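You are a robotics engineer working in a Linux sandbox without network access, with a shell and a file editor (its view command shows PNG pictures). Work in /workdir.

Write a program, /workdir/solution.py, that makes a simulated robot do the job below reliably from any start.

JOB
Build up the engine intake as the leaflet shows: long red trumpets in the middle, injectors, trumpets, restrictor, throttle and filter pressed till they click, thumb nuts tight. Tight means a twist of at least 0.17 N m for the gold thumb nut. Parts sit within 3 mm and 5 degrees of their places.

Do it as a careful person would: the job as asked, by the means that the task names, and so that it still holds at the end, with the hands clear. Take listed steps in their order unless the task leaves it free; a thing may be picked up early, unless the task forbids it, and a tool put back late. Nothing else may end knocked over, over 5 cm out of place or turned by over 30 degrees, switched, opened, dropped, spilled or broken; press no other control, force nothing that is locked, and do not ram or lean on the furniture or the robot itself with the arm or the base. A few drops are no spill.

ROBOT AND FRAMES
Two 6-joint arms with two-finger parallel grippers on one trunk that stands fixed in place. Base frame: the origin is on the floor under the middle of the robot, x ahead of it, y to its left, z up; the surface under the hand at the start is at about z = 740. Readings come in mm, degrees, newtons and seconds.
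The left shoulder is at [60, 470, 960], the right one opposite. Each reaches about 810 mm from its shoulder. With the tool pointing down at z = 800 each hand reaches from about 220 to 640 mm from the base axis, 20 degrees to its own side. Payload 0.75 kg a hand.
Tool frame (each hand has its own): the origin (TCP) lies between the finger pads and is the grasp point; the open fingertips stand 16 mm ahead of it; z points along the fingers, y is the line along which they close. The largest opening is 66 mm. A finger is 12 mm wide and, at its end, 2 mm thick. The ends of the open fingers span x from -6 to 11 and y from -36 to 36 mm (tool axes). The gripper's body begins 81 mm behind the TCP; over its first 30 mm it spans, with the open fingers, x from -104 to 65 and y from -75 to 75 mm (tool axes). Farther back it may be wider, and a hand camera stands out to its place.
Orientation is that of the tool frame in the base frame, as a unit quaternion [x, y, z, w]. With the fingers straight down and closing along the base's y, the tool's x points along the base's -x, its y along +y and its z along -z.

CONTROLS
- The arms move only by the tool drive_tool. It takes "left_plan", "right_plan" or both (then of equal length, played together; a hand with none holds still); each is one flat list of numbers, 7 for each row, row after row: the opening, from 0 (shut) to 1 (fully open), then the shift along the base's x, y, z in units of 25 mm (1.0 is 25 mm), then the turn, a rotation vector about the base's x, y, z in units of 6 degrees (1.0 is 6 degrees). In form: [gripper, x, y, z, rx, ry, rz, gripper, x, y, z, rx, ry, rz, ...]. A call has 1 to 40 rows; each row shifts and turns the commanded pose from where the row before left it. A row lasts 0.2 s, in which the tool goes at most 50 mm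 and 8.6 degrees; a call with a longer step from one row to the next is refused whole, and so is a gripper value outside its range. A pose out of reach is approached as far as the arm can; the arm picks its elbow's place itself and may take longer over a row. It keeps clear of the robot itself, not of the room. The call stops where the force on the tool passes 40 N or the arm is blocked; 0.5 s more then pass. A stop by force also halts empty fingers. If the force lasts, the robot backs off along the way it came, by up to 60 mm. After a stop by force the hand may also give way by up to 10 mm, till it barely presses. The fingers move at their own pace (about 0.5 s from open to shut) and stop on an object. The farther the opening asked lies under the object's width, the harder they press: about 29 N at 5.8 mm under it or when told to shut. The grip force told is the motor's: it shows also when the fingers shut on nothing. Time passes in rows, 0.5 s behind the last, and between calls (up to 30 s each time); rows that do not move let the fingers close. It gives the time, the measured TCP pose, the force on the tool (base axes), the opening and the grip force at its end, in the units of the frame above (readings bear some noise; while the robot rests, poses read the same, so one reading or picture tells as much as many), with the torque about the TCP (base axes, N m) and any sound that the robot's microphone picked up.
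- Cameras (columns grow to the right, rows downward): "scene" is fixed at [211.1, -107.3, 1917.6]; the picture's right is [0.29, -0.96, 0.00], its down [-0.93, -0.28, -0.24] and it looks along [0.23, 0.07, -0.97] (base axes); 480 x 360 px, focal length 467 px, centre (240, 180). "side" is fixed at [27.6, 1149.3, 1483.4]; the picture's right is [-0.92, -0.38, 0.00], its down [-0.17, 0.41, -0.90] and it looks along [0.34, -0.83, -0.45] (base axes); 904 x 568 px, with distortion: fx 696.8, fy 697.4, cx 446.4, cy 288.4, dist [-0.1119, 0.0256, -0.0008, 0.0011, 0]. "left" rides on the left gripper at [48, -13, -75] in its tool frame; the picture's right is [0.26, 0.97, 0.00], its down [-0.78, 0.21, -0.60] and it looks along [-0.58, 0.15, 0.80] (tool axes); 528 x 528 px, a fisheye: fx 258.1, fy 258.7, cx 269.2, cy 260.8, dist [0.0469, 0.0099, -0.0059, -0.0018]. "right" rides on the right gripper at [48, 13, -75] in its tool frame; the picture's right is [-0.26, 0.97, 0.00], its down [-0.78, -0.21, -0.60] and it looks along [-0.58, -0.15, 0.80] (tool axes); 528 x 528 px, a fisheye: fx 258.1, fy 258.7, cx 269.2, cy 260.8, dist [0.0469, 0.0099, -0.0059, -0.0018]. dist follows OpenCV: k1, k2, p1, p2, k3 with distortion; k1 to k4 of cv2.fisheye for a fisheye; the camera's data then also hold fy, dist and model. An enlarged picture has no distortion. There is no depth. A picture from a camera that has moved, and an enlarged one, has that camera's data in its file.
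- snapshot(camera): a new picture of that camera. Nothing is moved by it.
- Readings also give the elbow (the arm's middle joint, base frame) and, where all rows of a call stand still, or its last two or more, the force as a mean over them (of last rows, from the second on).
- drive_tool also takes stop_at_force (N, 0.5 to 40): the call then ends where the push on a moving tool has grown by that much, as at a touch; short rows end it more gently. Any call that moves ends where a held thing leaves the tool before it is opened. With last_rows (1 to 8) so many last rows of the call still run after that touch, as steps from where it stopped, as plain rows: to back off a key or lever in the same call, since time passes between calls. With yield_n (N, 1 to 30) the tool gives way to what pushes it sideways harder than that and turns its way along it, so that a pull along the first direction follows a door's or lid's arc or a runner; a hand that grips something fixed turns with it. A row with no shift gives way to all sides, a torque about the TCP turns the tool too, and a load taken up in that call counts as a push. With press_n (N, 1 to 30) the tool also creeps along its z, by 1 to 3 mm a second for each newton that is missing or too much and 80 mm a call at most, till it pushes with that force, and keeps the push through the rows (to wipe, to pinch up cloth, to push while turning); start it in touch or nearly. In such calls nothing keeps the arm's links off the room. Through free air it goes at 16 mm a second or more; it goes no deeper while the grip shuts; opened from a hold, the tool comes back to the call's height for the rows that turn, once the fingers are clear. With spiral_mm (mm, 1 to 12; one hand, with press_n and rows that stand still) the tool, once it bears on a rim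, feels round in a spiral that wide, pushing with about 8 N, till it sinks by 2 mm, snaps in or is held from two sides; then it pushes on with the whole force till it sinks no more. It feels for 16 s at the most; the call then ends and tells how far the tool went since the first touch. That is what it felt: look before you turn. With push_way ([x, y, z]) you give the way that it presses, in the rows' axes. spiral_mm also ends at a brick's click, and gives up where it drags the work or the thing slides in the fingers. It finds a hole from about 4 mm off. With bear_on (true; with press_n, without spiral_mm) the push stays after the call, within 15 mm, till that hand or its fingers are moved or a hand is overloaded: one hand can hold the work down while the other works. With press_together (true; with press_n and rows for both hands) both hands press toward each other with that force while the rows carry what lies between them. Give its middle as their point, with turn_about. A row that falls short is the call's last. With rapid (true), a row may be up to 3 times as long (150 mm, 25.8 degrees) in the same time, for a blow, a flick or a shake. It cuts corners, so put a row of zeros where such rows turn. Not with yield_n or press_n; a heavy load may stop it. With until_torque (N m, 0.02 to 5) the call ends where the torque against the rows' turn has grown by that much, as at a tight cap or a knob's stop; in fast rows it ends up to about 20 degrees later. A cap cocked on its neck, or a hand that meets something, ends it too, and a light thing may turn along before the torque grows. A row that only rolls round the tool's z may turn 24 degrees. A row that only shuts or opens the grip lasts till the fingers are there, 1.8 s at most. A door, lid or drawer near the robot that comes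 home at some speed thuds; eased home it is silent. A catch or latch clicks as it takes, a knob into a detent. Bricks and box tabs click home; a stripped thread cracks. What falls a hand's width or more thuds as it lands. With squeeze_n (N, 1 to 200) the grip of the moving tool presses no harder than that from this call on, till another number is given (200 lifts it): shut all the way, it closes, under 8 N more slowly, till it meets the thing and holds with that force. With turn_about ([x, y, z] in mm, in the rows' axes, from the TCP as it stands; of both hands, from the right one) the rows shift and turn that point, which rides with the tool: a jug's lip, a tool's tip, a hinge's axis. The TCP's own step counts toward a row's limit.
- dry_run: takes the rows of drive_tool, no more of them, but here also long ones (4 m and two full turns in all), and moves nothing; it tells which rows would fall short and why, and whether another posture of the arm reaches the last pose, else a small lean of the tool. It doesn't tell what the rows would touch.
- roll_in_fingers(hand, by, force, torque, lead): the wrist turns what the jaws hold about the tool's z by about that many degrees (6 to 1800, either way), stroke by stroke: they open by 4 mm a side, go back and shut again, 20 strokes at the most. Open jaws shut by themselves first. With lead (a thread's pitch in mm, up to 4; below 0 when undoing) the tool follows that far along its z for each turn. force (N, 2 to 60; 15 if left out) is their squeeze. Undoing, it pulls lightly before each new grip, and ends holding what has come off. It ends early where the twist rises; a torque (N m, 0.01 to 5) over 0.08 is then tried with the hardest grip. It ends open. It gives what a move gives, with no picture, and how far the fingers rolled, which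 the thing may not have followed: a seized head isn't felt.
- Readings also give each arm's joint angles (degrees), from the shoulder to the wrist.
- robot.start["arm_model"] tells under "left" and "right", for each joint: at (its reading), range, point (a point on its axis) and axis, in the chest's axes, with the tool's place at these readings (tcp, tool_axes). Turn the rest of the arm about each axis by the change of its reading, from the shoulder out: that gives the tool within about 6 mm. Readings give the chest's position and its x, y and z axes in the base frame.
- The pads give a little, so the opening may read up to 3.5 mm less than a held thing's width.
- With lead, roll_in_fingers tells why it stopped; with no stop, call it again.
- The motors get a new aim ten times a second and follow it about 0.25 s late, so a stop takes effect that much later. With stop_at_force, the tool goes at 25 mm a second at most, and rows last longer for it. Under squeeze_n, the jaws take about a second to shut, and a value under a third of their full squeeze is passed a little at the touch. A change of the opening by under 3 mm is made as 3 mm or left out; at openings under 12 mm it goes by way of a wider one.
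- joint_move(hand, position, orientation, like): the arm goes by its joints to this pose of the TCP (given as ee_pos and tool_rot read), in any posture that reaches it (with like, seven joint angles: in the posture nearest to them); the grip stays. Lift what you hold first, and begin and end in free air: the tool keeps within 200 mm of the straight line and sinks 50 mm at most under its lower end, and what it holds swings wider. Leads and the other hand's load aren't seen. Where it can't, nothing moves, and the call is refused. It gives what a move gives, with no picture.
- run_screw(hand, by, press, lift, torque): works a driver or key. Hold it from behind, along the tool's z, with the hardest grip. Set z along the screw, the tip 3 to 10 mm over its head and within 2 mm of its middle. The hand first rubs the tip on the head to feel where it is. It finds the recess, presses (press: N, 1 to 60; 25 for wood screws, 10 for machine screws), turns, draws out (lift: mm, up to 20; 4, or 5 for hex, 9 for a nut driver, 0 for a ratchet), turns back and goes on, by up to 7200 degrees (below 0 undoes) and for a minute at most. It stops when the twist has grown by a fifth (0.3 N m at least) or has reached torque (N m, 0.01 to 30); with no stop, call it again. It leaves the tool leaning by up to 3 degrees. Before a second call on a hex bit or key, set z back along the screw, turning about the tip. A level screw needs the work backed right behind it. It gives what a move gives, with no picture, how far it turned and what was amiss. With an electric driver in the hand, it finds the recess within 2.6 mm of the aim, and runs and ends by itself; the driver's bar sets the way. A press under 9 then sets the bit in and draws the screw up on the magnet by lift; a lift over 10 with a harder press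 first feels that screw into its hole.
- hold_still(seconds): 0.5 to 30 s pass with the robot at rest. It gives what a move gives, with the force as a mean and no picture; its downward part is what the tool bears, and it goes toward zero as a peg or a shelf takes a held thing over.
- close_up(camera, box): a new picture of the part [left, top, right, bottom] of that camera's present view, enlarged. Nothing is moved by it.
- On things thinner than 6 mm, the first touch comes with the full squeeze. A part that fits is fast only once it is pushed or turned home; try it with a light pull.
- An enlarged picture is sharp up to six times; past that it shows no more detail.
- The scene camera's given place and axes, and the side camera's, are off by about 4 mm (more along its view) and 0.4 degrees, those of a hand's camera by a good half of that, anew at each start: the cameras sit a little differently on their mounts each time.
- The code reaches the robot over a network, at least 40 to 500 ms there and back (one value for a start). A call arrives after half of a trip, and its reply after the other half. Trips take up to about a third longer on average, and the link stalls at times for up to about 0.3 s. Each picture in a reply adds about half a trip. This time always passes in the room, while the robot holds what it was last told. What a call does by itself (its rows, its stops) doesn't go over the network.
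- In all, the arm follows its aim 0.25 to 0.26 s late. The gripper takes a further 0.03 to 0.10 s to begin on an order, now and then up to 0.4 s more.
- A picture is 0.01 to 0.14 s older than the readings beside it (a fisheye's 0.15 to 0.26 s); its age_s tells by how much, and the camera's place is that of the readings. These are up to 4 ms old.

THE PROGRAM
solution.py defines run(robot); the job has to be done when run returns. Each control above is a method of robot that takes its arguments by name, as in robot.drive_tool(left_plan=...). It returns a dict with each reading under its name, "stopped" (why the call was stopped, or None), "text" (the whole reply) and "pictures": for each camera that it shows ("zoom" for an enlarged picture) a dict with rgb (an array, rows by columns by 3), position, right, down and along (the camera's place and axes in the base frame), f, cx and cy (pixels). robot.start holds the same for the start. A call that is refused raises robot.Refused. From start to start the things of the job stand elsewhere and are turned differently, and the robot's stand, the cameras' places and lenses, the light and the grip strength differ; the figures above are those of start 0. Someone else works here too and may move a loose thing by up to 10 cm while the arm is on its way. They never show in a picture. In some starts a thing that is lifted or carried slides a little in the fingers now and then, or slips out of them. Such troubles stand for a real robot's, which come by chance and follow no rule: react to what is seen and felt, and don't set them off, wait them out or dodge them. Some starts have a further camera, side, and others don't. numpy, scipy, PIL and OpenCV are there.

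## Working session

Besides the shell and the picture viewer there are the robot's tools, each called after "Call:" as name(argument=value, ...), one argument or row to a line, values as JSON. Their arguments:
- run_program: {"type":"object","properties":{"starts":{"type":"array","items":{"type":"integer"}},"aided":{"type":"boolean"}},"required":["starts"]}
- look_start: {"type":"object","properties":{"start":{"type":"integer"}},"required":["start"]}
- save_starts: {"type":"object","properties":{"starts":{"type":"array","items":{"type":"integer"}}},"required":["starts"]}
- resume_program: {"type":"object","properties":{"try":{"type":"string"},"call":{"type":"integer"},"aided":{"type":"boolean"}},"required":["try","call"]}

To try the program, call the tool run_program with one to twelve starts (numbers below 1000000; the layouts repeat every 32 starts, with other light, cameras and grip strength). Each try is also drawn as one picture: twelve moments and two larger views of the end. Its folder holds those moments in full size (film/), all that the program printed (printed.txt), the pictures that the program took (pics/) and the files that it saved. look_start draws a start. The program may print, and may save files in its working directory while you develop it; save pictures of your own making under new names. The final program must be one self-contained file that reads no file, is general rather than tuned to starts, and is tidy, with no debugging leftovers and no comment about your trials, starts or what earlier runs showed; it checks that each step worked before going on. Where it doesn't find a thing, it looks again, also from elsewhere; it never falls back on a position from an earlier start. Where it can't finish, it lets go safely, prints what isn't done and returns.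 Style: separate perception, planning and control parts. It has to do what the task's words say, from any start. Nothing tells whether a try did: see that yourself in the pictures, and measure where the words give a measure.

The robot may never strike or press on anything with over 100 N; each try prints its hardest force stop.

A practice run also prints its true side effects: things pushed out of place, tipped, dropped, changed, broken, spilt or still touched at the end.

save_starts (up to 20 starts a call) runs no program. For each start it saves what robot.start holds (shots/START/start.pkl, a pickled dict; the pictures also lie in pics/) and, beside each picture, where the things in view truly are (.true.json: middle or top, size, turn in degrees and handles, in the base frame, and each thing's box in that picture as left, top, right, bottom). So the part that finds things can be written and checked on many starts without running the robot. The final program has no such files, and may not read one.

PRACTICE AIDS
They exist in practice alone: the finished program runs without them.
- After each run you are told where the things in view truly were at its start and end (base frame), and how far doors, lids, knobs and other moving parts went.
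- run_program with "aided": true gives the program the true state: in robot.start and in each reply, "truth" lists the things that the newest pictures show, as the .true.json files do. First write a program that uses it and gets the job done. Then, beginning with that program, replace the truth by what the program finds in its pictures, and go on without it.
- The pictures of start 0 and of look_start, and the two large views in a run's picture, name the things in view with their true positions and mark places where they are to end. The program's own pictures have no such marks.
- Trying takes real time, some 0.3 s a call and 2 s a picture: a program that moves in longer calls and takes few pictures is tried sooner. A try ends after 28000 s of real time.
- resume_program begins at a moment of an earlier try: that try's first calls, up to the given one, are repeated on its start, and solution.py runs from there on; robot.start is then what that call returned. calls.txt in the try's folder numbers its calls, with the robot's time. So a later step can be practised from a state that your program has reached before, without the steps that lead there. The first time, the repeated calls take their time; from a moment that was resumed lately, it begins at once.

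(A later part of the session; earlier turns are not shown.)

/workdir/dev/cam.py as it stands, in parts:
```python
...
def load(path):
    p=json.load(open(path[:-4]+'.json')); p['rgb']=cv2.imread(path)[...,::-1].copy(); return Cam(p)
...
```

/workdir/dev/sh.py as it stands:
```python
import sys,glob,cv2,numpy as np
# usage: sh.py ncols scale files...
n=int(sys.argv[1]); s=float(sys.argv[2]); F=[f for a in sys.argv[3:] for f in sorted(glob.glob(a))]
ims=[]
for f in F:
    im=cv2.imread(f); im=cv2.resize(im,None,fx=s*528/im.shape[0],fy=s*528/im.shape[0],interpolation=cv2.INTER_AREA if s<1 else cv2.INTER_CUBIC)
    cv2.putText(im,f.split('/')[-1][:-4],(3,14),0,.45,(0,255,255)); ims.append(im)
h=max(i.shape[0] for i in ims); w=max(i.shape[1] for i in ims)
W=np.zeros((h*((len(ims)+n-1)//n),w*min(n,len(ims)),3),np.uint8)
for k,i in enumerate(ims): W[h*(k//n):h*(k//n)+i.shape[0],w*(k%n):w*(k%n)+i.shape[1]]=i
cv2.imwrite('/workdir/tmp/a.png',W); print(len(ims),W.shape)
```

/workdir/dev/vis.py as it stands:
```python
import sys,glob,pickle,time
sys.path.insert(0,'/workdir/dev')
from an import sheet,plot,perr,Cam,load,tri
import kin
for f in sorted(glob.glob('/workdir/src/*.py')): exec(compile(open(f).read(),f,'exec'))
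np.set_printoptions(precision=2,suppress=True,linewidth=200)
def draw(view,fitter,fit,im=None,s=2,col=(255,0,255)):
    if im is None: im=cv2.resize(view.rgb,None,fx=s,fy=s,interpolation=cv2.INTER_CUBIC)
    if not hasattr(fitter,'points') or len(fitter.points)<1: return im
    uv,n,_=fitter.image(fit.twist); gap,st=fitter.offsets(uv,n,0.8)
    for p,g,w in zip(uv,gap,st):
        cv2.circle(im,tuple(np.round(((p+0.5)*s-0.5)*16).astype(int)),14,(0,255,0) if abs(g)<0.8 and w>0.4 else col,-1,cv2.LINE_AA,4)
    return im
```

```bash
cd /workdir && cat src/i_job.py; cat mk.sh dev/hooks.py dev/x8.py dev/xlib.py dev/ed.py
```

```text
# ======================================================================================
# The job
# ======================================================================================
# Where a hand looks at the jig from: x and y (toward its own side) from the jig, height, heading
# against the arm's own, and lean.
SIGHTING_STANCES = ((-130, 110, 215, 0, 15), (-170, 20, 200, 45, 30), (-60, 190, 190, -35, 35), (-150, 60, 185, 10, 38),
                    (-110, 150, 240, -40, 5), (-190, 90, 180, 50, 8), (-70, 60, 200, 0, 28))
PUSHES = (8, 14, 20, 25, 29, 32)   # N
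AIMS = [rot_z(k * 137 * DEG)[:, 0] * miss for k, miss in enumerate((0, 0, 0.8, 0.8, 0.8, 0, 1.2, 1.2, 1.2, 1.2, 1.2))]


class Job:
    def __init__(self, robot):
        self.arms = [Arm(robot, name) for name in ("left", "right")]
        self.bench = Bench(robot)
        self.done = []

    # ---- moving about

    def travel(self, arm, goal, opening=None):
        balls = hand_balls(max(arm.opening, opening or 0), arm.mount[:3, 3])
        if arm.load:
            balls = np.vstack([balls, load_balls(arm.load.kind, arm.in_tool)])
        for _ in range(3):
            corners, poses = plan_route(arm, goal, balls, self.bench.others(arm.load)), []
            for A, B in zip([arm.tool] + corners, corners):
                if length(twist_of(inv(A) @ B) / spread(3, 1)) > 1 or B is goal:
                    poses += sweep(arm, A, B, ROW_SHIFT, ROW_TURN) + [B]
            if arm.follow(poses[:-1], opening):
                return
            arm.rise(20)
        raise Mishap(f"the {arm.name} arm was stopped on its way")

    def park(self, *arms):
        for arm in arms:
            side = np.sign(arm.shoulder[1])
            parked = hand_pose(np.array([230, side * 680, 1080.0]), side * 45 * DEG, 10 * DEG)
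            if length(arm.tool[:3, 3] - parked[:3, 3]) > 40:
                self.travel(arm, parked)

    def make_room(self, arm):
        self.park(*[other for other in self.arms if other is not arm])

    def calibrate(self, arm):
        self.make_room(arm)
        side = np.sign(arm.shoulder[1])
        for x, y, z, heading, lean in SIGHTING_STANCES:
            point = apply(self.bench.jig.T, (x, side * y, z))
            T = hand_pose(point, natural_heading(arm, point) + side * heading * DEG, lean * DEG)
            self.travel(arm, from_polar(arm, polar(arm, T)), FULL_OPENING)
            self.bench.sight_jig(arm, *((8, 3) if len(arm.calibration.sightings) < 2 else (4, 1.5)))
        if len(arm.calibration.sightings) < 4:
            raise Mishap(f"the {arm.name} hand doesn't see the jig")

    # ---- taking and setting down

    def pick(self, move):
        arm, thing, kind = move.arm, move.thing, move.thing.kind
        self.make_room(arm)
        grasp = inv(thing.T) @ move.pick
        self.travel(arm, shifted(move.pick, PICK_LIFT * UP), GRIPS[kind].opening)
        fit = self.bench.inspect(arm, thing, spread((4, 4, 2), (0.3, 0.3, spin_doubt(kind))))
        if fit.support < SEEN:
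            raise Mishap(f"the {kind.name} is not where it was")
        target = upright(*fit.T[:3, 3], yaw_of(fit.T if kind.period else thing.T)) @ grasp
        thing.T = move.origin = upright(*fit.T[:3, 3], yaw_of(fit.T))
        move.pick = target
        arm.slide(shifted(target, 4 * UP), 15)
        arm.settle(target, 1.0, 1.2)
        arm.set_jaws(0, GRIPS[kind].squeeze)
        if not arm.holds(kind):
            arm.set_jaws(GRIPS[kind].opening)
            raise Mishap(f"the fingers missed the {kind.name}")
        arm.load, arm.in_tool, thing.move = thing, inv(arm.tool) @ thing.T, move
        arm.rise(PICK_LIFT + 5)
        self.bench.check_load(arm)

    def carrying_pose(self, arm, goal, heading):
        """The tool's pose that puts the load at a goal; a round load may be turned as the heading has it."""
        period = arm.load.kind.period
        turn = wrap(heading - heading_of(goal @ inv(arm.in_tool)))
        turn = np.round(turn / period) * period if period else turn
        return goal @ upright(0, 0, 0, turn) @ inv(arm.in_tool)

    def lower(self, arm, goal, gap):
        """Lets the load down to a gap above its goal, giving way sideways; tells whether it got there."""
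        R, foot = arm.tool[:3, :3], arm.in_tool[:3, 3]
        while True:
            before = arm.offset(goal)
            point = apply(arm.tool, foot) - np.r_[np.clip(before[:2], -0.7, 0.7), min(before[2] - gap + 3, 20)]
            arm.creep(pose(R, point - R @ foot), foot)
            if not gap + 2 < arm.offset(goal)[2] < before[2] - 2.5:
                return arm.offset(goal)[2] <= gap + 2

    def release(self, arm):
        thing = arm.load
        arm.push(0)
        arm.load = None
        arm.set_jaws(GRIPS[thing.kind].opening)
        arm.rise(PICK_LIFT)

    def aim(self, arm, goal, heading, depth):
        """Brings the load to just above a goal that takes it `depth` deep, and dips it in; tells whether it went in."""
        start = arm.above(shifted(self.carrying_pose(arm, goal, heading), depth * UP), 5.5)
        arm.slide(start, 5)
        arm.settle(start, 0.6, 2.5, arm.in_tool[:3, 3], (0.45 if arm.load.kind.high[1] > 100 else 1.3) * DEG)
        arm.dip(arm.offset(goal)[2] - depth + 5, touching=True)
        if depth and arm.offset(goal)[2] > depth - 3:
            arm.push(4)
        return not depth or arm.offset(goal)[2] < depth - 3

    def put_down(self, arm, goal, heading):
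        thing = arm.load
        depth = RACK.height - RACK_FLOOR_Z if thing.kind is INJECTOR else 0
        self.travel(arm, shifted(self.carrying_pose(arm, goal, heading), (depth + 16) * UP))
        for shift in AIMS:
            self.bench.check_load(arm)
            if self.aim(arm, shifted(goal, shift), heading, depth):
                break
            arm.push(0)
            arm.rise(14)
        self.lower(arm, goal, -1)
        T = arm.tool @ arm.in_tool
        thing.T = upright(*T[:2, 3], goal[2, 3], yaw_of(T))
        self.release(arm)

    # ---- fitting parts

    def hover(self, move, seat):
        """Holds the load above its seat and looks at both; returns where the seat is seen to be."""
        arm, goal = move.arm, self.bench.jig.T @ seat.T
        high = shifted(self.carrying_pose(arm, goal, heading_of(move.place)), (seat.depth + 16) * UP)
        if length(arm.offset(goal)[:2]) > 10:
            self.travel(arm, high)
        else:
            arm.slide(high, 8)
        self.bench.check_load(arm)
        self.bench.sight_jig(arm, 2, 0.7)
        goal = self.bench.find_seat(arm, seat)
        T = self.carrying_pose(arm, goal, heading_of(move.place))
        if abs(lean_of(T) - lean_of(move.place)) > 4 * DEG and not has_room(arm, T, self.bench.others(arm.load)):
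            raise Mishap(f"the {arm.load.kind.name} lies askew in the fingers")
        return goal

    def bed_down(self, arm, goal, seat):
        """Lets a load that has entered its seat down into it; tells whether it rests there."""
        self.lower(arm, goal, seat.rest)
        arm.push(5)
        self.bench.check_load(arm)
        off = inv(goal) @ arm.load.T
        return off[2, 3] < seat.rest + 3 and length(off[:2, 3]) < 3.5 and tilt_of(off) < 4 * DEG

    def press(self, arm, part, most):
        """Pushes down ever harder till the part clicks, the hand slides or `most` (N) is reached."""
        touch, start = arm.q, arm.tool[2, 3]
        for force in PUSHES:
            if arm.heard("snap") or force > most or arm.tool[2, 3] < start - 7:
                break
            arm.push(force, touch)
        part.clicked = arm.heard("snap")

    def insert(self, move, seat):
        arm, part = move.arm, move.thing
        for shift in AIMS:
            goal = self.hover(move, seat)
            arm.sounds, part.seat = [], seat
            entered = self.aim(arm, shifted(goal, shift), heading_of(move.place), seat.depth)
            if entered and self.bed_down(arm, goal, seat) or arm.heard("snap"):
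                break
            arm.push(0)
            arm.rise(seat.depth + 10 - arm.offset(goal)[2])
            part.seat = None
        else:
            raise Mishap(f"the {part.kind.name} doesn't go in")
        self.press(arm, part, GRIPS[part.kind].push)
        part.T = shifted(goal, (0 if part.clicked else seat.rest) * UP)
        self.release(arm)

    def press_home(self, part, tried):
        """Presses from above on a part that rests in its seat, from a stance unlike those that were tried."""
        press = PRESSES[part.kind]
        arm, heading, lean = plan_press(self.arms, part, self.bench.others(part), tried)
        tried.append((arm, heading, lean))
        self.make_room(arm)
        self.travel(arm, hand_pose(apply(part.T, (0, 0, press.height + 35)), heading, lean, TIP), press.opening)
        self.bench.check_seated(arm, part)
        point = apply(part.T, (0, 0, press.height))
        start = arm.above(hand_pose(point, heading, lean, TIP), 5.5)
        arm.slide(shifted(start, 2 * UP), 8)
        arm.settle(start, 0.6, 2.0, TIP)
        arm.sounds = []
        arm.set_jaws(press.width)
        arm.dip(apply(arm.tool, TIP)[2] - point[2] + 3, touching=True)
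        self.press(arm, part, PUSHES[-1] if len(tried) > 2 else 25)
        arm.push(0)
        arm.set_jaws(press.opening)
        arm.rise(PICK_LIFT)
        self.bench.check_seated(arm, part)

    def stroke(self, arm, nut, lean, first, last):
        """Turns a nut by one stroke, which ends early if the fingers work their way off it; tells whether they had it."""
        point = apply(nut.T, (0, 0, 10.5))
        T = hand_pose(point, first, lean)
        if arm.tool[2, 3] > T[2, 3] + 8:
            arm.slide(shifted(T, 3 * UP), 8)
        arm.settle(T, 1.5, 1.2)
        arm.set_jaws(0)
        gripped, start = arm.holds(NUT), apply(arm.tool, PINCH)
        for heading in np.linspace(first, last, int(np.ceil((first - last) / (33 * DEG))) + 1)[1:]:
            if arm.holds(NUT) and length((apply(arm.tool, PINCH) - start)[:2]) < 5:
                gripped &= arm.swing(point - 0.3 * UP, lean, heading, down=3, touching=True)
        arm.push(0)
        arm.set_jaws(GRIPS[NUT].opening)
        arm.swing(point + 3 * UP, lean, first)
        return gripped

    def screw_down(self, nut):
        """Turns a nut till it is down and its flutes show that it withstands the hardest grip, which slides
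        round it only at about twice the twist that is asked for."""
        arm, lean, first, last = plan_strokes(self.arms, nut.T, self.bench.others(nut))
        self.make_room(arm)
        self.travel(arm, hand_pose(apply(nut.T, (0, 0, 35)), first, lean), GRIPS[NUT].opening)
        self.bench.check_seated(arm, nut)
        turns = [FLUTE] * 3
        for _ in range(int(12 * 2 * np.pi / (first - last))):
            before, gripped = yaw_of(nut.T), self.stroke(arm, nut, lean, first, last)
            rise, turn = self.bench.check_seated(arm, nut), abs(wrap(yaw_of(nut.T) - before, FLUTE))
            turns += [turn] if gripped or turn > 3 * DEG else []
            if sum(turns[-3:]) < 8 * DEG and rise < 3.5:
                arm.rise(PICK_LIFT)
                return
        raise Mishap("a nut didn't get tight")

    # ---- the steps

    def bring(self, seat, candidates=None):
        """Takes a part to its seat, by way of the table if no hand can do that in one go; returns it."""
        bench = self.bench
        for _ in range(3):
            candidates = candidates or bench.loose(seat.kind)
            if not candidates:
                raise Mishap(f"no {seat.kind.name} was found")
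            move = Planner(self.arms, bench.things, bench.table).next_move(candidates, bench.jig.T @ seat.T, seat.depth + 12)
            if move.arm is None:
                break
            self.pick(move)
            if move.goal[2, 3] > TABLE_Z + 5:
                self.insert(move, seat)
                return move.thing
            self.put_down(move.arm, move.goal, heading_of(move.place))
        raise Mishap(f"no hand can bring the {seat.kind.name} to its place")

    def look_at(self, part):
        """Makes sure that a part that was set on the jig is there."""
        arm, above = part.move.arm, shifted(part.move.place, PICK_LIFT * UP)
        if length(arm.tool[:3, 3] - above[:3, 3]) > 25:
            self.make_room(arm)
            self.travel(arm, above, GRIPS[part.kind].opening)
        self.bench.check_seated(arm, part)

    def askew(self, part):
        """How far a part that has a front is turned from its place."""
        return abs(wrap(yaw_of(part.T) - yaw_of(self.bench.jig.T))) if part.kind.period == 2 * np.pi else 0.0

    def install(self, seat):
        """Sets a part in its seat and presses or screws it home. A click locks its turn, so a part that is
        askew before that is taken up again."""
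        part, tried = self.bench.occupant(seat) or self.bring(seat), []
        self.look_at(part)
        if part.kind is NUT:
            self.screw_down(part)
        while part.kind in PRESSES and not part.clicked:
            if len(tried) == 7:
                raise Mishap(f"the {part.kind.name} didn't click")
            if self.askew(part) > 3 * DEG:
                part.seat = None
                part = self.bring(seat, [part])
                self.look_at(part)
            if not part.clicked:
                self.press_home(part, tried)

    def empty_hands(self):
        """Puts back what the hands still hold, and takes them out of the way."""
        for arm in self.arms:
            thing = arm.load
            if thing and thing.seat is None and arm.holds(thing.kind):
                self.put_down(arm, thing.move.origin, heading_of(thing.move.pick))
            elif thing:
                arm.load = None
                if thing.seat:
                    thing.T = shifted(self.bench.jig.T @ thing.seat.T, thing.seat.rest * UP)
                arm.push(0)
                arm.set_jaws(GRIPS[thing.kind].opening)
                arm.rise(PICK_LIFT)
        self.park(*self.arms)

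    def look_round(self):
        self.empty_hands()
        self.bench.survey()

    def persist(self, step, *arguments):
        """Does a step; after a mishap it looks round and tries again."""
        for attempt in range(6):
            try:
                if attempt:
                    self.look_round()
                return step(*arguments)
            except Mishap as mishap:
                reason = str(mishap)
        raise Trouble(reason)

    def in_order(self, seats):
        """The seats of a step, those first that lie farthest from the parts, so that no part is carried past its like."""
        middle = np.mean([thing.T[1, 3] for thing in self.bench.loose(seats[0].kind)] or [0])
        return sorted(seats, key=lambda seat: -abs((self.bench.jig.T @ seat.T)[1, 3] - middle))

    def prepare(self):
        self.persist(self.look_round)
        for arm in self.arms:
            self.persist(self.calibrate, arm)

    def do_step(self, name, seats):
        for seat in self.in_order(seats):
            self.persist(self.install, seat)
        self.done.append(name)


def run(robot):
    job = Job(robot)
    try:
        job.prepare()
        for name, seats in LEAFLET_STEPS:
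            job.do_step(name, seats)
    except (Trouble, robot.Refused) as trouble:
        print(f"Stopped, as {trouble}. Not done:", ", ".join(name for name, _ in LEAFLET_STEPS if name not in job.done))
    try:
        job.empty_hands()
    except (Mishap, robot.Refused) as trouble:
        print(f"The hands are not clear, as {trouble}.")
#!/bin/bash
cd /workdir; export LC_ALL=C
if [ -z "$1" ]; then cat src/*.py > solution.py; else cat src/*.py dev/hooks.py dev/xlib.py dev/$1.py > solution.py; fi
python -c "exec(open('/workdir/solution.py').read())"

# ---------------- development hooks (never part of the final program)
import pickle, time, os, sys, traceback
np.set_printoptions(precision=2, suppress=True, linewidth=200)
class Spy:
    def __init__(s, robot, first=0):
        s._r=robot; s.start=robot.start; s.Refused=robot.Refused; s.n=first; s.clock=0; s.log=[]; s.out=open('log.txt','w'); s.fits=0; s.t0=time.time()
    def __getattr__(s, name):
        f=getattr(s._r,name)
        def call(**kw):
            s.n+=1
            r=f(**kw); s.clock=r.get('clock',s.clock)
            s.log.append((s.n,name,kw,{k:v for k,v in r.items() if k!='pictures'}))
            extra=[l.replace('tool went since the first touch','went') for l in r['text'].split('\n') if not l.startswith(('left','right','clock','chest','stopped','stops so'))] if name not in('snapshot','close_up') else []
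            if r.get('stopped') or extra: say('  !',name if name!='drive_tool' else '',{k:v for k,v in kw.items() if 'plan' not in k and k!='push_way'},(r.get('stopped') or '').replace('the commanded pose is now the measured one','CMD=MEAS').replace('it sank and bears again, or is held from two sides','SANK').replace('stopped in ',''),extra)
            return r
        return call
SPY=None
def say(*a):
    print('%4d %6.1f'%(SPY.n,SPY.clock),*a,file=SPY.out,flush=True)
def picture(view,fitter=None,fit=None,s=1):
    im=cv2.resize(view.rgb,None,fx=s,fy=s,interpolation=cv2.INTER_CUBIC)
    if fitter is not None and len(getattr(fitter,'points',()))>0:
        uv,n,_=fitter.image(fit.twist); gap,st=fitter.offsets(uv,n,0.8)
        for p,g,w in zip(uv,gap,st):
            cv2.circle(im,tuple(np.round(((p+0.5)*s-0.5)*16).astype(int)),12,(0,255,0) if abs(g)<0.8 and w>0.4 else (255,0,255),-1,cv2.LINE_AA,4)
    return im
_run=EdgeFitter.run
def _spy_run(self,*a,**k):
    t=time.time(); f=_run(self,*a,**k)
    if self.view.T[2,3]<1500:
        name=next((k.name for k in ALL_KINDS if k.solids is self.solids),'mix').replace(' ','_')
        SPY.fits+=1; os.makedirs('fits',exist_ok=True); tag='fits/%04d_%03d_%s'%(SPY.n,SPY.fits,name)
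        cv2.imwrite(tag+'.jpg',picture(self.view,self,f)[...,::-1])
        dump_fit(tag,self,f,name)
        say('  fit',name,'sup %.2f n %d'%(f.support,f.count),f.twist/spread(1,1),'%.1fs'%(time.time()-t))
    return f
def dump_fit(tag,F,f,name):
    v=F.view
    pickle.dump(dict(rgb=cv2.imencode('.png',v.rgb)[1],T=v.T,focal=v.focal,centre=v.centre,fisheye=v.fisheye,name=name,guess=F.guess,sigma=F.sigma,pivot=F.pivot,fit=f.T,step=F.step,
        hiders=[(h.kind.name,h.T) if hasattr(h,'kind') else ([s.corners for s in h.solids if hasattr(s,'corners')],h.T) for h in F.hiders]),open(tag+'.pkl','wb'))
EdgeFitter.run=_spy_run
ALL_KINDS=[v for v in list(globals().values()) if isinstance(v,Kind)]
def plain(o):
    if isinstance(o,Kind): return ('KIND',o.name)
    return None
class _P(pickle.Pickler):
    def persistent_id(s,o):
        if isinstance(o,Kind): return 'K:'+o.name
        if isinstance(o,Spy): return 'robot'
        if isinstance(o,type) and globals().get(o.__name__) is o and o.__module__==Kind.__module__: return 'C:'+o.__name__
        for k in ALL_KINDS:
            if o is k.solids: return 'S:'+k.name
class _U(pickle.Unpickler):
    def persistent_load(s,p):
        if p=='robot': return SPY
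        if p[0]=='C': return globals()[p[2:]]
        k=next(k for k in ALL_KINDS if k.name==p[2:]); return k if p[0]=='K' else k.solids
def checkpoint(job,name):
    SPY.hold_still(seconds=0.5)
    _P(open('cp_%s.pkl'%name,'wb')).dump((SPY.n,job,FIRST)); say('CHECKPOINT',name)
def restore(path):
    global FIRST
    n,job,FIRST=_U(open(path,'rb')).load(); SPY.n=n; r=SPY.start; SPY.start=FIRST
    for a in job.arms: a.take(r)
    return job
def run(robot):
    global SPY,FIRST
    SPY=Spy(robot); FIRST=robot.start
    try: main(SPY)
    except Exception: say(traceback.format_exc()); print(traceback.format_exc()[-900:])
    finally: pickle.dump(SPY.log,open('calls.pkl','wb')); print('real %.0fs'%(time.time()-SPY.t0))
def keep(view,name):
    os.makedirs('keep',exist_ok=True); cv2.imwrite('keep/%04d_%s.png'%(SPY.n,name),view.rgb[...,::-1])
    pickle.dump((view.T,view.focal,view.centre,view.fisheye),open('keep/%04d_%s.pkl'%(SPY.n,name),'wb'))
def side_zoom(X,half,name):
    p=SPY.start['pictures'].get('side')
    if p is None: return
    v=View.of(p); P=apply(inv(v.T),X); x=P[:2]/P[2]; r2=x@x; uv=x*(1+p['dist'][0]*r2+p['dist'][1]*r2*r2)*v.focal+v.centre; h=half*v.focal[0]/P[2]
    keep(View.of(SPY.close_up(camera='side',box=[float(a) for a in (uv[0]-h,uv[1]-h*.63,uv[0]+h,uv[1]+h*.63)])['pictures']['zoom']),name)
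def main(robot):
    job=Job(robot); job.prepare(); checkpoint(job,'cal'); steps(job)
JOB=None; SEAT=None
def state(arm,tag=''):
    T=arm.tool; say(tag,arm.name[0],'pinch',apply(inv(JOB.bench.jig.T),apply(T,PINCH)).round(1),'h %.0f l %.0f'%(heading_of(T)/DEG,lean_of(T)/DEG),'F',arm.force.round(),'Mz',arm.moment[2],'open',arm.opening)
def rel(T,seat):
    D=inv(JOB.bench.jig.T@seat.T)@T; return np.r_[D[:3,3],D[0,2]/DEG,D[1,2]/DEG,wrap(yaw_of(D),seat.kind.period or 7)/DEG*bool(seat.kind.period)].round(1)
def where(arm,seat,tag):
    say(tag,'off',rel(arm.tool@arm.in_tool,seat),'F',arm.force.round(),'open',arm.opening)
def truth(name,near=None):
    r=SPY.log[-1][3].get('truth')
    if r is None: return ''
    r=r['things'] if isinstance(r,dict) else r
    L=[t for t in r if name in t['name']]
    if near is not None and L: L=[min(L,key=lambda t:length(np.array(t['centre'])-near))]
    return ['T %s z%s yaw %s tilt %s'%(t['centre'][:2],t.get('foot_top_z'),t.get('yaw'),t.get('tilt')) for t in L]
TRUE_NAME={'fuel rail':'fuel rail','thumb nut':'nut','short trumpet':'short','long trumpet':'long','plenum cover':'cover','air filter':'filter'}
def true_of(thing,T=None): return truth(TRUE_NAME.get(thing.kind.name,thing.kind.name),apply(thing.T if T is None else T,(0,0,thing.kind.height/2)))
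def after(cls,name,hook,before=None):
    f=getattr(cls,name)
    def g(s,*a,**k):
        if before: before(s,*a,**k)
        r=f(s,*a,**k)
        if hook: hook(r,s,*a,**k)
        return r
    setattr(cls,name,g)
def _seat(s,seat):
    global SEAT,JOB
    SEAT=seat; JOB=s; say('=====',seat.kind.name,seat.T[:3,3])
def _mis(self,*a):
    Exception.__init__(self,*a); say('MISHAP',*a); print(SPY.n,'MISHAP',*a)
Mishap.__init__=_mis
after(Job,'install',None,_seat)
after(Planner,'next_move',lambda m,s,*a: say('PLAN','%.1f'%m.cost,*((m.arm.name,'lean %.0f pick %.0f place %.0f'%(lean_of(m.pick)/DEG,heading_of(m.pick)/DEG,heading_of(m.place)/DEG),m.thing.T[:2,3].round(),m.goal[:3,3].round()) if m.arm else ())))
after(Job,'hover',lambda g,s,m,seat:(say('goal',rel(g,seat)) if seat.host else 0))
after(Arm,'dip',None,lambda arm,*a,**k: where(arm,SEAT,'hover') if arm.load and arm.load.seat else state(arm,'hover'))
after(Job,'aim',lambda r,s,arm,*a: where(arm,SEAT,'AIM %s'%r) if arm.load.seat else say('AIM',r))
after(Arm,'settle',lambda r,arm,*a,**k: None if r else say('UNSETTLED',(arm.q/DEG).round()))
after(Job,'stroke',lambda r,s,*a: (say('stroke',r,' '.join(SEG)),SEG.clear()))
SEG=[]
after(Job,'lower',lambda r,s,arm,goal,*a:where(arm,SEAT,'low %s'%r) if goal[2,3]>TABLE_Z+8 else say('down',arm.offset(goal).round(1)))
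after(Arm,'push',lambda r,arm,force,*a,**k: (where(arm,SEAT,'push %d'%force) if arm.load else state(arm,'PUSH %d'%force)) if force else None)
after(Bench,'check_load',lambda r,s,arm,*a:say('load',twist_of(inv(pose(p=PINCH))@arm.in_tool@pose(p=(0,0,GRIPS[arm.load.kind].height)))[:3].round(1),'tilt %.1f'%(tilt_of(arm.load.T)/DEG),'open',arm.opening,*true_of(arm.load)))
after(Bench,'inspect',lambda f,s,arm,thing,*a: say('SEEN',thing.kind.name,'%.2f'%f.support,rel(f.T,thing.seat),'y%.1f'%(yaw_of(f.T)/DEG),*true_of(thing,f.T)) if thing.seat else None)
after(Bench,'survey',lambda r,s: say('SURVEY',{k.name[:5]:len(s.loose(k)) for k in (INJECTOR,*LOOSE_KINDS)}))
after(Arm,'swing',lambda r,arm,point,*a,**k: SEG.append('[%.2f %.1f z%.1f o%.1f%s]'%(arm.moment[2],length((apply(arm.tool,PINCH)-point)[:2]),apply(arm.tool,PINCH)[2]-point[2],arm.opening,'' if r else ' STOP')) if k else None)
_ps=plan_strokes
def plan_strokes(*a):
    r=_ps(*a); say('STROKES',r[0].name,np.array(r[1:])/DEG); return r
def steps(job,first=0,last=10):
    global JOB
    JOB=job
    try:
        for name,seats in LEAFLET_STEPS[first:last]:
            job.do_step(name,seats); checkpoint(job,name.replace(' ','_'))
    except Trouble as t: say('TROUBLE',t); print('TROUBLE',t)
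    job.empty_hands(); print('done',len(job.done),'clock',SPY.clock)
_pp=plan_press
def plan_press(*a):
    r=_pp(*a); say('PRESSPLAN',r[0].name,np.array(r[1:])/DEG); return r
def sub(f,a,b,n=1):
    s=open('/workdir/src/'+f).read(); assert s.count(a)>=1,(f,a); open('/workdir/src/'+f,'w').write(s.replace(a,b) if n==0 else s.replace(a,b,n))
def block(f,start,end,new):
    s=open('/workdir/src/'+f).read(); i=s.index(start); j=s.index(end,i) if end else len(s); open('/workdir/src/'+f,'w').write(s[:i]+new+s[j:])
```

```bash
cd /workdir && cat dev/nut2.py dev/lg.sh; ls runs/027_start10 | head -30; grep -n "" runs/027_start10/log.txt | awk '$2>=913 && $2<=1516' | grep -E "stroke|SEEN|STROKES|=====" | cut -d: -f2- | cut -c1-170
```

```text
from vis import *
import re
res=[]
for run in sorted(glob.glob('/workdir/runs/%s_start*'%sys.argv[1])):
    last=None; line=''; sign=''
    for l in open(run+'/log.txt'):
        w=l.split()
        if len(w)<3 or not w[0].isdigit(): continue
        if w[2]=='STROKES':
            print(line); v=[float(x) for x in l.split('[')[1].split(']')[0].split()]; line='%s %s l%d s%d:'%(run[-2:],w[0],v[0],v[1]-v[2]); last=None
        if w[2]=='stroke':
            m=np.array(re.findall(r'\[\S+ (\S+) z\S+ o([\d.]+)',l),float).reshape(-1,2)
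            sign=('o' if len(m) and np.ptp(m[:,1])>0.55 else '')+('w' if len(m) and m[:,0].max()>5 else '')+('S' if 'STOP' in l else '')
        if w[2]=='SEEN' and w[3]=='thumb' and line:
            f=glob.glob(run+'/fits/%04d_*nut.pkl'%int(w[0]))[0]; y=yaw_of(pickle.load(open(f,'rb'))['fit'])/DEG
            t=re.search(r'yaw (\S+)',l); ty=float(t[1]) if t else 0; z=float(l.split('[')[1].split()[2])
            if last and z<3.2: line+=' %s%+.0f|%.0f'%(sign,wrap(y-last[0],20),-wrap(ty-last[1],360))
            last=(y,ty)
    print(line)
#!/bin/bash
# lg.sh run start a b [pattern]
grep -v ' fit ' /workdir/runs/$1_start$2/log.txt | awk -v a=$3 -v b=$4 '$1>=a && $1<=b' | grep -E "${5:-.}" | sed -E 's/^ *([0-9]+) +[0-9.]+ /\1 /; s/ +/ /g; s/\[ /[/g; s/\.0([],  ])/\1/g; s/ \(the readings are from after the stop\)//; s/the force on the tool passed its limit at/FORCE/' | cut -c1-150
calls.pkl
calls.txt
cp_air_filter.pkl
cp_cal.pkl
cp_fuel_rail.pkl
cp_injectors.pkl
cp_nuts_on_the_cover.pkl
cp_nuts_on_the_rail.pkl
cp_plenum_cover.pkl
cp_rail_pillars.pkl
cp_restrictor.pkl
cp_throttle.pkl
cp_trumpets.pkl
film
film.png
fits
log.txt
pics
printed.txt
solution.py
 913 1675.8 ===== thumb nut [  0. -70. 118.]
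 955 1753.8 SEEN thumb nut 0.88 [-0.2  0.3  6.5  0.1 -0.1 -0. ] y0.1 T [555.0, -105.0] z[864.0, 877.0] yaw -123.0 tilt 0
 955 1753.8 STROKES right [ 40.    91.62 -18.38]
 957 1757.3 SEEN thumb nut 0.85 [-0.8 -0.2  6.3  0.  -0.2 -0. ] y0.0 T [555.0, -105.0] z[864.0, 877.0] yaw -123.0 tilt 0
 967 1777.0 stroke True [0.05 2.1 z-1.0 o20.3] [-0.06 1.7 z-1.1 o20.3] [0.11 0.8 z-1.2 o20.3] [0.19 0.7 z-1.4 o20.3]
 968 1777.0 SEEN thumb nut 0.81 [-0.5 -0.7  6.1  0.  -0.2  0. ] y0.4 T [555.0, -105.0] z[864.0, 877.0] yaw 138.0 tilt 0
 977 1795.5 stroke True [0.16 0.9 z0.4 o21.8] [-0.05 0.6 z0.2 o21.8] [0.10 0.5 z0.1 o21.8] [0.15 0.8 z0.0 o21.8]
 978 1795.5 SEEN thumb nut 0.81 [-0.5 -0.5  5.8 -0.  -0.2  0. ] y7.2 T [555.0, -105.0] z[863.0, 876.0] yaw 25.0 tilt 0
 987 1813.5 stroke True [0.13 1.0 z-0.2 o20.3] [-0.01 0.8 z0.1 o20.3] [0.13 0.8 z-0.2 o20.3] [0.14 0.5 z-0.2 o20.3]
 988 1813.5 SEEN thumb nut 0.81 [-0.1 -0.8  5.6 -0.1 -0.2  0. ] y16.4 T [555.0, -105.0] z[863.0, 876.0] yaw -86.0 tilt 0
 999 1834.9 stroke True [0.13 0.2 z0.4 o21.8] [-0.09 0.4 z0.2 o21.8] [0.10 0.3 z0.1 o21.8] [0.15 0.5 z-0.1 o21.8]
```

```bash
cd /workdir/dev && python nut2.py 027 2>&1 | cut -c1-260
```

```text
10 240 l5 s130: +4|135 +6|134 +4|136 +4|135 +5|135 +5|135 +5|135 +5|135 +7|133 -6|5 -5|6 o-0|-0 o-2|2
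10 475 l30 s110: +5|115 -9|110 +5|115 +10|110 +8|112 +8|113 +4|115 +10|111 +1|119 -2|102 o+7|13 o-1|1 ow-0|-0 o-1|1
10 955 l40 s110: +7|113 +7|113 -9|109 +6|114 -8|109 +2|118 -9|109 +4|115 o-10|70 ow-1|2 o-2|1 o-2|2
10 1221 l45 s70: -9|69 +3|77 +8|72 -5|65 +1|78 -10|70 +5|75 +7|72 -4|64 +7|73 -2|62 +4|76 o+2|59

11 307 l5 s130: +4|136 +5|135 +5|135 +5|135 +6|134 +5|136 +6|134 +5|135 +8|133 ow-9|9 ow-1|1 ow-1|1 ow-1|-0


t2 250 l25 s130: +6|134 +4|136 +4|136 +6|134 +4|136 +5|134 -10|130 w-1|1 ow-0|-0 ow-0|-0
t2 475 l15 s130: +5|135 +5|135 +5|135 +5|135 +5|136 +5|134 +5|136 +6|133 o-7|28 o-2|2 o-1|1 o-1|1
t2 959 l40 s90: -9|89 +10|90 -10|90 +9|90 +10|91 +10|90 -10|89 +10|90 -8|88 o-10|10 o-1|1 o-1|1 o-2|2
t2 1255 l40 s90: -9|90 +10|90 -10|90 +9|90 -9|90 +10|90 -9|90 +9|90 +10|91 o+2|38 o-1|1 o-1|1

t3 268 l10 s130: +5|135 +6|134 +4|135 +5|135 +5|136 +4|135 +8|133 o-1|21 ow-1|1 ow-0|-0
t3 499 l0 s130: -10|130 +0|140 +5|135 +5|135 +6|134 +4|136 +5|135 +6|134 ow+2|18 ow-0|-0 ow-0|-0
t3 946 l40 s110: -9|110 +4|115 +8|113 +8|112 +8|112 +7|114 o+9|71 o-2|2 o-2|2 o-2|1
t3 1213 l25 s110: +8|112 +7|113 +8|112 +9|111 +6|114 +10|110 +6|114 +8|112 +7|113 o-6|47 o-1|-0 o-1|1

t7 270 l35 s90: -9|90 +10|90 -9|89 +9|90 +10|90 +10|90 +9|91 -9|89 +10|90 +9|91 -10|90 -9|90 -5|84 o-1|1 o-1|1
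t7 548 l0 s130: +5|135 +5|135 +4|136 +6|135 +5|134 +5|136 o-1|120 w-2|2
t7 1034 l50 s70: -1|62 +5|74 -0|61
t7 1281 l40 s130: +5|135 +4|136 +5|135 +4|136 +7|133 +4|136 +6|134 +6|135 o-10|50 o-2|1 o-1|1 -1|1

t8 252 l5 s130: +4|136 +6|134 +5|136 +5|134 +4|136 +6|135 +5|135 +5|135 +6|134 ow+2|18 ow-2|3 o-3|2
t8 476 l0 s130: +4|135 +5|135 +4|136 +5|135 +7|133 +5|136 +5|135 +6|134 ow+2|17 ow-0|1 ow-1|-0
t8 893 l35 s110: +8|112 +10|111 +8|112 +10|111 +4|115 -8|108 +3|117 -8|108 o-5|85 o-2|2 o-3|2 o-1|1
t8 1157 l35 s130: +5|135 +5|135 +6|134 +4|136 +5|135 +5|135 +6|134 o+6|94 w-1|1 -1|1

t9 328 l5 s130: +5|135 +7|134 +3|137 +5|135 +5|135 +6|133 +8|132 -9|10 o-6|6 ow-1|1 ow-0|-0
t9 561 l25 s110: -8|108 +6|114 +8|111 +9|112 +7|113 +6|114 +9|111 +4|116 +10|110 o+3|37 o-1|1 o-1|1
t9 1047 l40 s110: +8|112 +6|114 +9|111 +6|114 -10|110 +5|115 ow-1|41 ow-1|1
t9 1304 l45 s90: -9|90 +9|90 -9|90 +10|90 +10|90 -10|90 +10|90 -7|87 +8|92 +10|91 +10|89 o+4|37 o-2|2 o-1|1
```

```bash
cd /workdir && for s in 2 3 7 8 9 10; do echo == $s; python - <<EOF
import re
L=open('runs/027_start$s/log.txt').read().split('\n')
last=None
for i,l in enumerate(L):
    if '=====' in l or 'CHECKPOINT' in l:
        if last: print(last[:140]); last=None
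    if 'SEEN thumb' in l: last=l
EOF
done
```

```text
== 2
 447  976.9 SEEN thumb nut 0.88 [-0.2 -0.8  0.6 -0.   0.   0. ] y59.8 T [477.0, -55.0] z[818.0, 831.0] yaw -82.0 tilt 0
 680 1492.1 SEEN thumb nut 0.88 [ 0.2  0.4  0.7 -0.  -0.1  0. ] y53.2 T [477.0, 85.0] z[818.0, 831.0] yaw -69.0 tilt 0
1230 2598.3 SEEN thumb nut 0.84 [-0.7 -0.6  1.1  0.  -0.  -0. ] y-126.5 T [555.0, -55.0] z[858.0, 871.0] yaw -129.0 tilt 0
1515 3169.1 SEEN thumb nut 0.82 [-0.2  0.1  0.6 -0.  -0.   0. ] y20.2 T [555.0, 85.0] z[858.0, 871.0] yaw -102.0 tilt 0
== 3
 476  873.1 SEEN thumb nut 0.85 [-0.3 -0.   0.9 -0.   0.   0. ] y92.4 T [427.0, -55.0] z[818.0, 831.0] yaw -150.0 tilt 0
 715 1298.5 SEEN thumb nut 0.89 [-0.3  0.6  0.2 -0.1 -0.1  0. ] y76.9 T [427.0, 85.0] z[818.0, 831.0] yaw -105.0 tilt 0
1185 2107.8 SEEN thumb nut 0.84 [-0.1 -0.6  1.3  0.  -0.   0. ] y21.4 T [505.0, -55.0] z[858.0, 871.0] yaw 159.0 tilt 0
1436 2541.4 SEEN thumb nut 0.88 [-0.2  0.4  0.5 -0.  -0.1  0. ] y82.0 T [505.0, 85.0] z[858.0, 871.0] yaw -120.0 tilt 0
== 7
 523  923.1 SEEN thumb nut 0.86 [-0.5  0.1  0.3 -0.  -0.   0. ] y28.1 T [477.0, -5.0] z[818.0, 831.0] yaw -114.0 tilt 0
 739 1321.2 SEEN thumb nut 0.85 [-0.2  0.2  0.4 -0.1 -0.1  0. ] y68.0 T [477.0, 135.0] z[818.0, 831.0] yaw -114.0 tilt 0
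1245 2173.0 SEEN thumb nut 0.68 [-0.4 -0.6  2.6 -0.  -0.   0. ] y36.5 T [555.0, -5.0] z[860.0, 873.0] yaw -106.0 tilt 0
1490 2637.0 SEEN thumb nut 0.86 [ 0.   0.3  0.6 -0.   0.1  0. ] y63.9 T [555.0, 135.0] z[858.0, 871.0] yaw 141.0 tilt 0
== 8
 454  785.2 SEEN thumb nut 0.86 [-1.  -0.2  0.1  0.1 -0.2  0. ] y60.3 T [427.0, -55.0] z[818.0, 831.0] yaw -62.0 tilt 0
 692 1175.1 SEEN thumb nut 0.89 [-0.3  0.3  0.6 -0.1 -0.   0. ] y57.2 T [427.0, 85.0] z[818.0, 831.0] yaw -105.0 tilt 0
1131 1852.6 SEEN thumb nut 0.87 [-0.6 -0.6  0.3  0.  -0.1  0. ] y50.0 T [505.0, -55.0] z[858.0, 871.0] yaw -52.0 tilt 0
1353 2225.4 SEEN thumb nut 0.85 [ 0.2 -0.1  1.2 -0.1  0.1  0. ] y71.1 T [505.0, 85.0] z[858.0, 871.0] yaw -132.0 tilt 0
== 9
 534  981.7 SEEN thumb nut 0.83 [ 0.2  0.5  0.6 -0.2 -0.   0. ] y53.2 T [477.0, -105.0] z[818.0, 831.0] yaw -149.0 tilt 0
 794 1440.4 SEEN thumb nut 0.88 [-0.   0.2  0.4 -0.2 -0.1  0. ] y57.3 T [477.0, 35.0] z[818.0, 831.0] yaw -165.0 tilt 0
1269 2256.8 SEEN thumb nut 0.84 [-0.1 -0.3  1.2 -0.1  0.   0. ] y49.1 T [555.0, -105.0] z[858.0, 871.0] yaw -173.0 tilt 0
1575 2769.2 SEEN thumb nut 0.75 [-0.3  0.7  0.7 -0.1  0.1 -0. ] y-77.6 T [555.0, 35.0] z[858.0, 871.0] yaw -60.0 tilt 0
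== 10
 448  851.9 SEEN thumb nut 0.85 [-0.9 -0.2  0.3  0.  -0.2  0. ] y55.7 T [477.0, -105.0] z[818.0, 831.0] yaw -147.0 tilt 0
 709 1319.0 SEEN thumb nut 0.86 [-0.1  0.4  0.4 -0.1  0.   0. ] y46.7 T [477.0, 35.0] z[818.0, 831.0] yaw -136.0 tilt 0
1193 2179.3 SEEN thumb nut 0.82 [-0.5 -0.7  0.6  0.  -0.2  0. ] y22.5 T [555.0, -105.0] z[858.0, 871.0] yaw -160.0 tilt 0
1514 2690.2 SEEN thumb nut 0.66 [-0.7  0.3  0.7 -0.   0.   0. ] y31.9 T [555.0, 35.0] z[858.0, 871.0] yaw -11.0 tilt 0
```

```bash
cd /workdir && dev/lg.sh 027 7 1575 1630; grep -E "fit" runs/027_start7/log.txt | awk '$1>=1575 && $1<=1630' | cut -c1-130; python dev/sh.py 4 0.5 'runs/027_start7/fits/15[89]*filter.jpg' 'runs/027_start7/fits/16[01]*.jpg'
```

```text
1578 SEEN throttle 0.74 [-0.3 1. 0.8 -0.4 0.2 -0.4] y-0.6
1579 CHECKPOINT throttle
1579 ===== air filter [0. 0. 204.5]
1579 PLAN 8.2 right lean 20 pick 24 place 69 [546. -254.] [260. 60. 740.]
1590 load [2.6 -0. 10.3] tilt 3.3 open 44.1
1594 load [0.7 -0.4 9.7] tilt 2.3 open 44.1
1598 hover r pinch [-301.6 0.5 72.7] h 69 l 20 F [6. 13. -6.] Mz -0.04 open 44.1
1599 AIM True
1600 down [0.1 -0.7 -4.1]
1603 ! {} ['heard: thud, thud, thud']
1603 PLAN 2 left lean 40 pick -24 place -39 [260. 59.] [561. 57. 944.]
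1606 MISHAP the air filter is not where it was
1616 SURVEY {'injec': 0, 'fuel ': 0, 'rack': 1, 'plenu': 0, 'short': 0, 'long ': 0, 'restr': 0, 'thumb': 0, 'air f': 0, 'throt': 0, 'pilla': 0}
1616 ===== air filter [0. 0. 204.5]
1616 MISHAP no air filter was found
1625 SURVEY {'injec': 0, 'fuel ': 0, 'rack': 1, 'plenu': 0, 'short': 0, 'long ': 0, 'restr': 0, 'thumb': 0, 'air f': 0, 'throt': 0, 'pilla': 0}
1625 ===== air filter [0. 0. 204.5]
1625 MISHAP no air filter was found
1578 2807.3   fit throttle sup 0.74 n 513 [ 0.18 -0.26 -0.84 -0.18 -0.44 -0.47] 0.9s
1582 2820.5   fit air_filter sup 0.78 n 292 [-0.28 -0.07  2.85  0.12 -0.27 -0.  ] 0.5s
1588 2829.6   fit air_filter sup 0.33 n 307 [ 2.2  -1.21 -2.58 -0.06 -2.43  0.  ] 0.5s
1589 2829.6   fit air_filter sup 0.49 n 221 [  1.73  -0.22 -10.62  -1.1   -3.06  -0.  ] 0.5s
1590 2829.6   fit air_filter sup 0.43 n 323 [ 0.04 -0.09 -0.12  0.03  0.11  0.  ] 0.6s
1592 2837.1   fit air_filter sup 0.44 n 321 [ 1.49 -0.26  1.17  0.26  1.28 -0.  ] 0.6s
1593 2837.1   fit air_filter sup 0.48 n 231 [ 2.09 -0.39  0.92  0.37  1.87 -0.  ] 0.5s
1594 2837.1   fit air_filter sup 0.45 n 322 [-0.11 -0.02  0.13  0.01 -0.1  -0.  ] 0.5s
1606 2866.4   fit air_filter sup 0.10 n 256 [ 2.16 -1.51  2.32  0.01  0.02  0.  ] 0.4s
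8 (528, 1056, 3)
```

View /workdir/tmp/a.png

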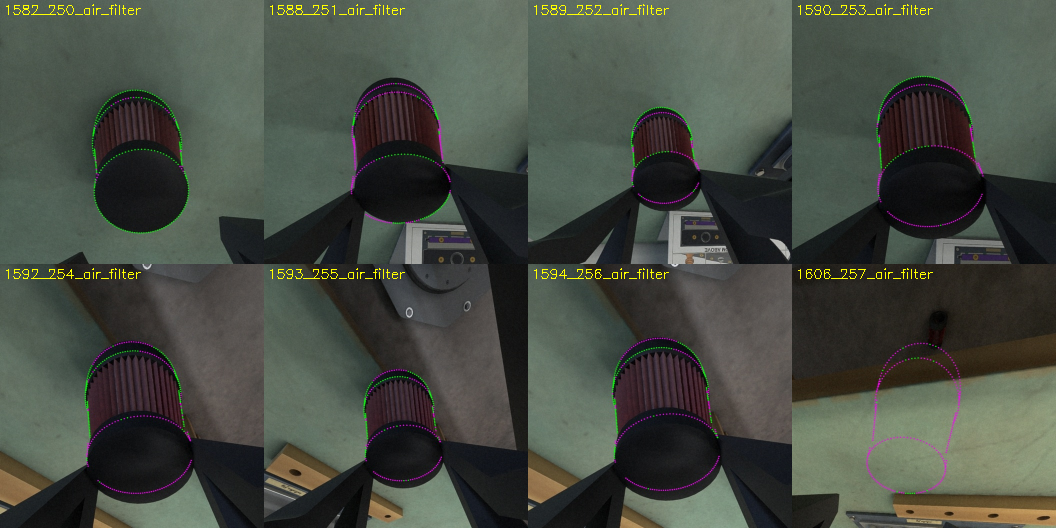

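```bash
cd /workdir && for r in runs/027_start* runs/025_start*; do echo $r; grep -E "fit air_filter" $r/log.txt | cut -c1-100 | sed -E 's/ +/ /g' | head -4; done 2>/dev/null | cut -c1-100; python - <<'EOF'
import json,glob
for s in (0,1,2,3,7):
    d=json.load(open(glob.glob('/workdir/shots/%d/pics/*scene.true.json'%s)[0]))
    d=d['things'] if isinstance(d,dict) else d
    print([t for t in d if 'filter' in t['name']])
EOF
```

```text
runs/027_start10
1596 2827.6 fit air_filter sup 0.69 n 261 [-0.51 -1.38 2.22 0.13 -0.04 -0. ] 0.4s
1601 2835.0 fit air_filter sup 0.35 n 332 [ 1.17 -1. -0.95 -0.91 -0.08 -0. ] 0.6s
1602 2835.0 fit air_filter sup 0.45 n 232 [ 0.95 0.02 -6.92 -1.4 -7.6 -0. ] 0.4s
1603 2835.0 fit air_filter sup 0.37 n 330 [ 0.47 -0.11 -0.24 -0.16 0.28 -0. ] 0.6s
runs/027_start11
runs/027_start12
runs/027_start2
1641 3408.2 fit air_filter sup 0.69 n 258 [-1.26 -1.73 3.02 0.2 -0.22 -0. ] 0.4s
1646 3417.1 fit air_filter sup 0.40 n 310 [ 1.52 -0.88 -5.18 0.02 -5.63 -0. ] 0.6s
1647 3417.1 fit air_filter sup 0.49 n 249 [ 4.39 -0.48 -6.69 -0.71 -3.02 -0. ] 0.5s
1648 3417.1 fit air_filter sup 0.46 n 322 [0.17 0.04 0.22 0.15 0.07 0. ] 0.6s
runs/027_start3
1538 2702.6 fit air_filter sup 0.77 n 257 [-0.45 -1.52 3.18 0.26 -0.37 -0. ] 0.5s
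1545 2712.9 fit air_filter sup 0.35 n 306 [ 3.21 0.01 -4.41 -1.19 -3.3 -0. ] 0.6s
1546 2712.9 fit air_filter sup 0.51 n 245 [ 5.23 -1.23 -5.89 -0.25 -1.1 -0. ] 0.5s
1547 2712.9 fit air_filter sup 0.45 n 318 [ 0.07 0.23 0.12 -0.04 -0.16 0. ] 0.5s
runs/027_start7
1582 2820.5 fit air_filter sup 0.78 n 292 [-0.28 -0.07 2.85 0.12 -0.27 -0. ] 0.5s
1588 2829.6 fit air_filter sup 0.33 n 307 [ 2.2 -1.21 -2.58 -0.06 -2.43 0. ] 0.5s
1589 2829.6 fit air_filter sup 0.49 n 221 [ 1.73 -0.22 -10.62 -1.1 -3.06 -0. ] 0.5s
1590 2829.6 fit air_filter sup 0.43 n 323 [ 0.04 -0.09 -0.12 0.03 0.11 0. ] 0.6s
runs/027_start8
1458 2384.0 fit air_filter sup 0.77 n 255 [-1.87 0.56 2.62 -0.26 -0.13 -0. ] 0.3s
1463 2390.3 fit air_filter sup 0.38 n 312 [ 2.41 -0.7 -0.41 0.09 -2.41 -0. ] 0.4s
1464 2390.3 fit air_filter sup 0.54 n 155 [ 3.28 0.36 -3.77 -0.95 -1.61 -0. ] 0.3s
1465 2390.3 fit air_filter sup 0.48 n 328 [ 0.97 -0.19 -0.68 0.13 0.92 -0. ] 0.4s
runs/027_start9
1665 2914.7 fit air_filter sup 0.66 n 251 [-0.66 0.01 3.43 0.02 -0.19 0. ] 0.3s
1673 2926.0 fit air_filter sup 0.53 n 286 [ 3.38 0.8 -4.72 -0.06 -1.09 -0. ] 0.4s
1675 2931.8 fit air_filter sup 0.53 n 307 [-3.21 0.45 4.28 0.08 0.13 0. ] 0.5s
1686 2945.8 fit air_filter sup 0.55 n 300 [-0.58 0.13 0.5 -0.04 0.3 -0. ] 0.5s
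runs/025_start0
2178 4191.9 fit air_filter sup 0.80 n 250 [-0.71 -0.47 2.98 -0.03 -0.46 0. ] 0.5s
2183 4200.3 fit air_filter sup 0.35 n 298 [-1.44 -1.45 1.32 -0.64 -1.11 -0. ] 0.6s
2184 4200.3 fit air_filter sup 0.51 n 157 [ 6.36 0.06 -11.39 -0.86 -3.36 -0. ] 0.4s
2186 4207.8 fit air_filter sup 0.31 n 333 [-1.83 -1.22 1.41 -1.41 -1.06 -0. ] 0.6s
runs/025_start1
1611 2569.7 fit air_filter sup 0.78 n 256 [-0.95 0.14 2.52 -0.11 -0.51 -0. ] 0.5s
1620 2580.8 fit air_filter sup 0.33 n 313 [ 2.19 1.8 -1.64 0.67 1.21 0. ] 0.6s
1621 2580.8 fit air_filter sup 0.51 n 155 [ 6.44 -0.57 -11.53 -1.35 -3.34 -0. ] 0.4s
1623 2587.1 fit air_filter sup 0.36 n 339 [-3.24 -1.04 2.56 -1.02 -1.66 -0. ] 0.6s
runs/025_start2
runs/025_start3
runs/025_start5
1683 2894.3 fit air_filter sup 0.70 n 255 [-1.16 -0.58 2.75 -0.15 -0.06 0. ] 0.5s
1688 2901.5 fit air_filter sup 0.34 n 286 [ 0.88 -2.33 -0.87 -1.29 0.16 -0. ] 0.7s
1689 2901.5 fit air_filter sup 0.46 n 163 [ 9.52 -1.05 -11.27 -1.22 -4.04 -0. ] 0.3s
1691 2908.3 fit air_filter sup 0.29 n 354 [-1.35 -2.27 0.82 -1.33 -0.89 -0. ] 0.7s
runs/025_start6
1875 2969.1 fit air_filter sup 0.77 n 254 [-2.53 1.52 1.72 -0.26 -0.04 0. ] 0.5s
1880 2975.7 fit air_filter sup 0.34 n 273 [ 1.08 -1.7 -0.74 -1.41 0.31 0. ] 0.6s
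1881 2975.7 fit air_filter sup 0.47 n 166 [ 10.4 -0.24 -11.55 -0.96 -4.07 -0. ] 0.4s
1883 2982.2 fit air_filter sup 0.31 n 337 [-0.18 -2.36 0.01 -1.78 -1. -0. ] 0.7s
[]
[]
[]
[]
[]
```

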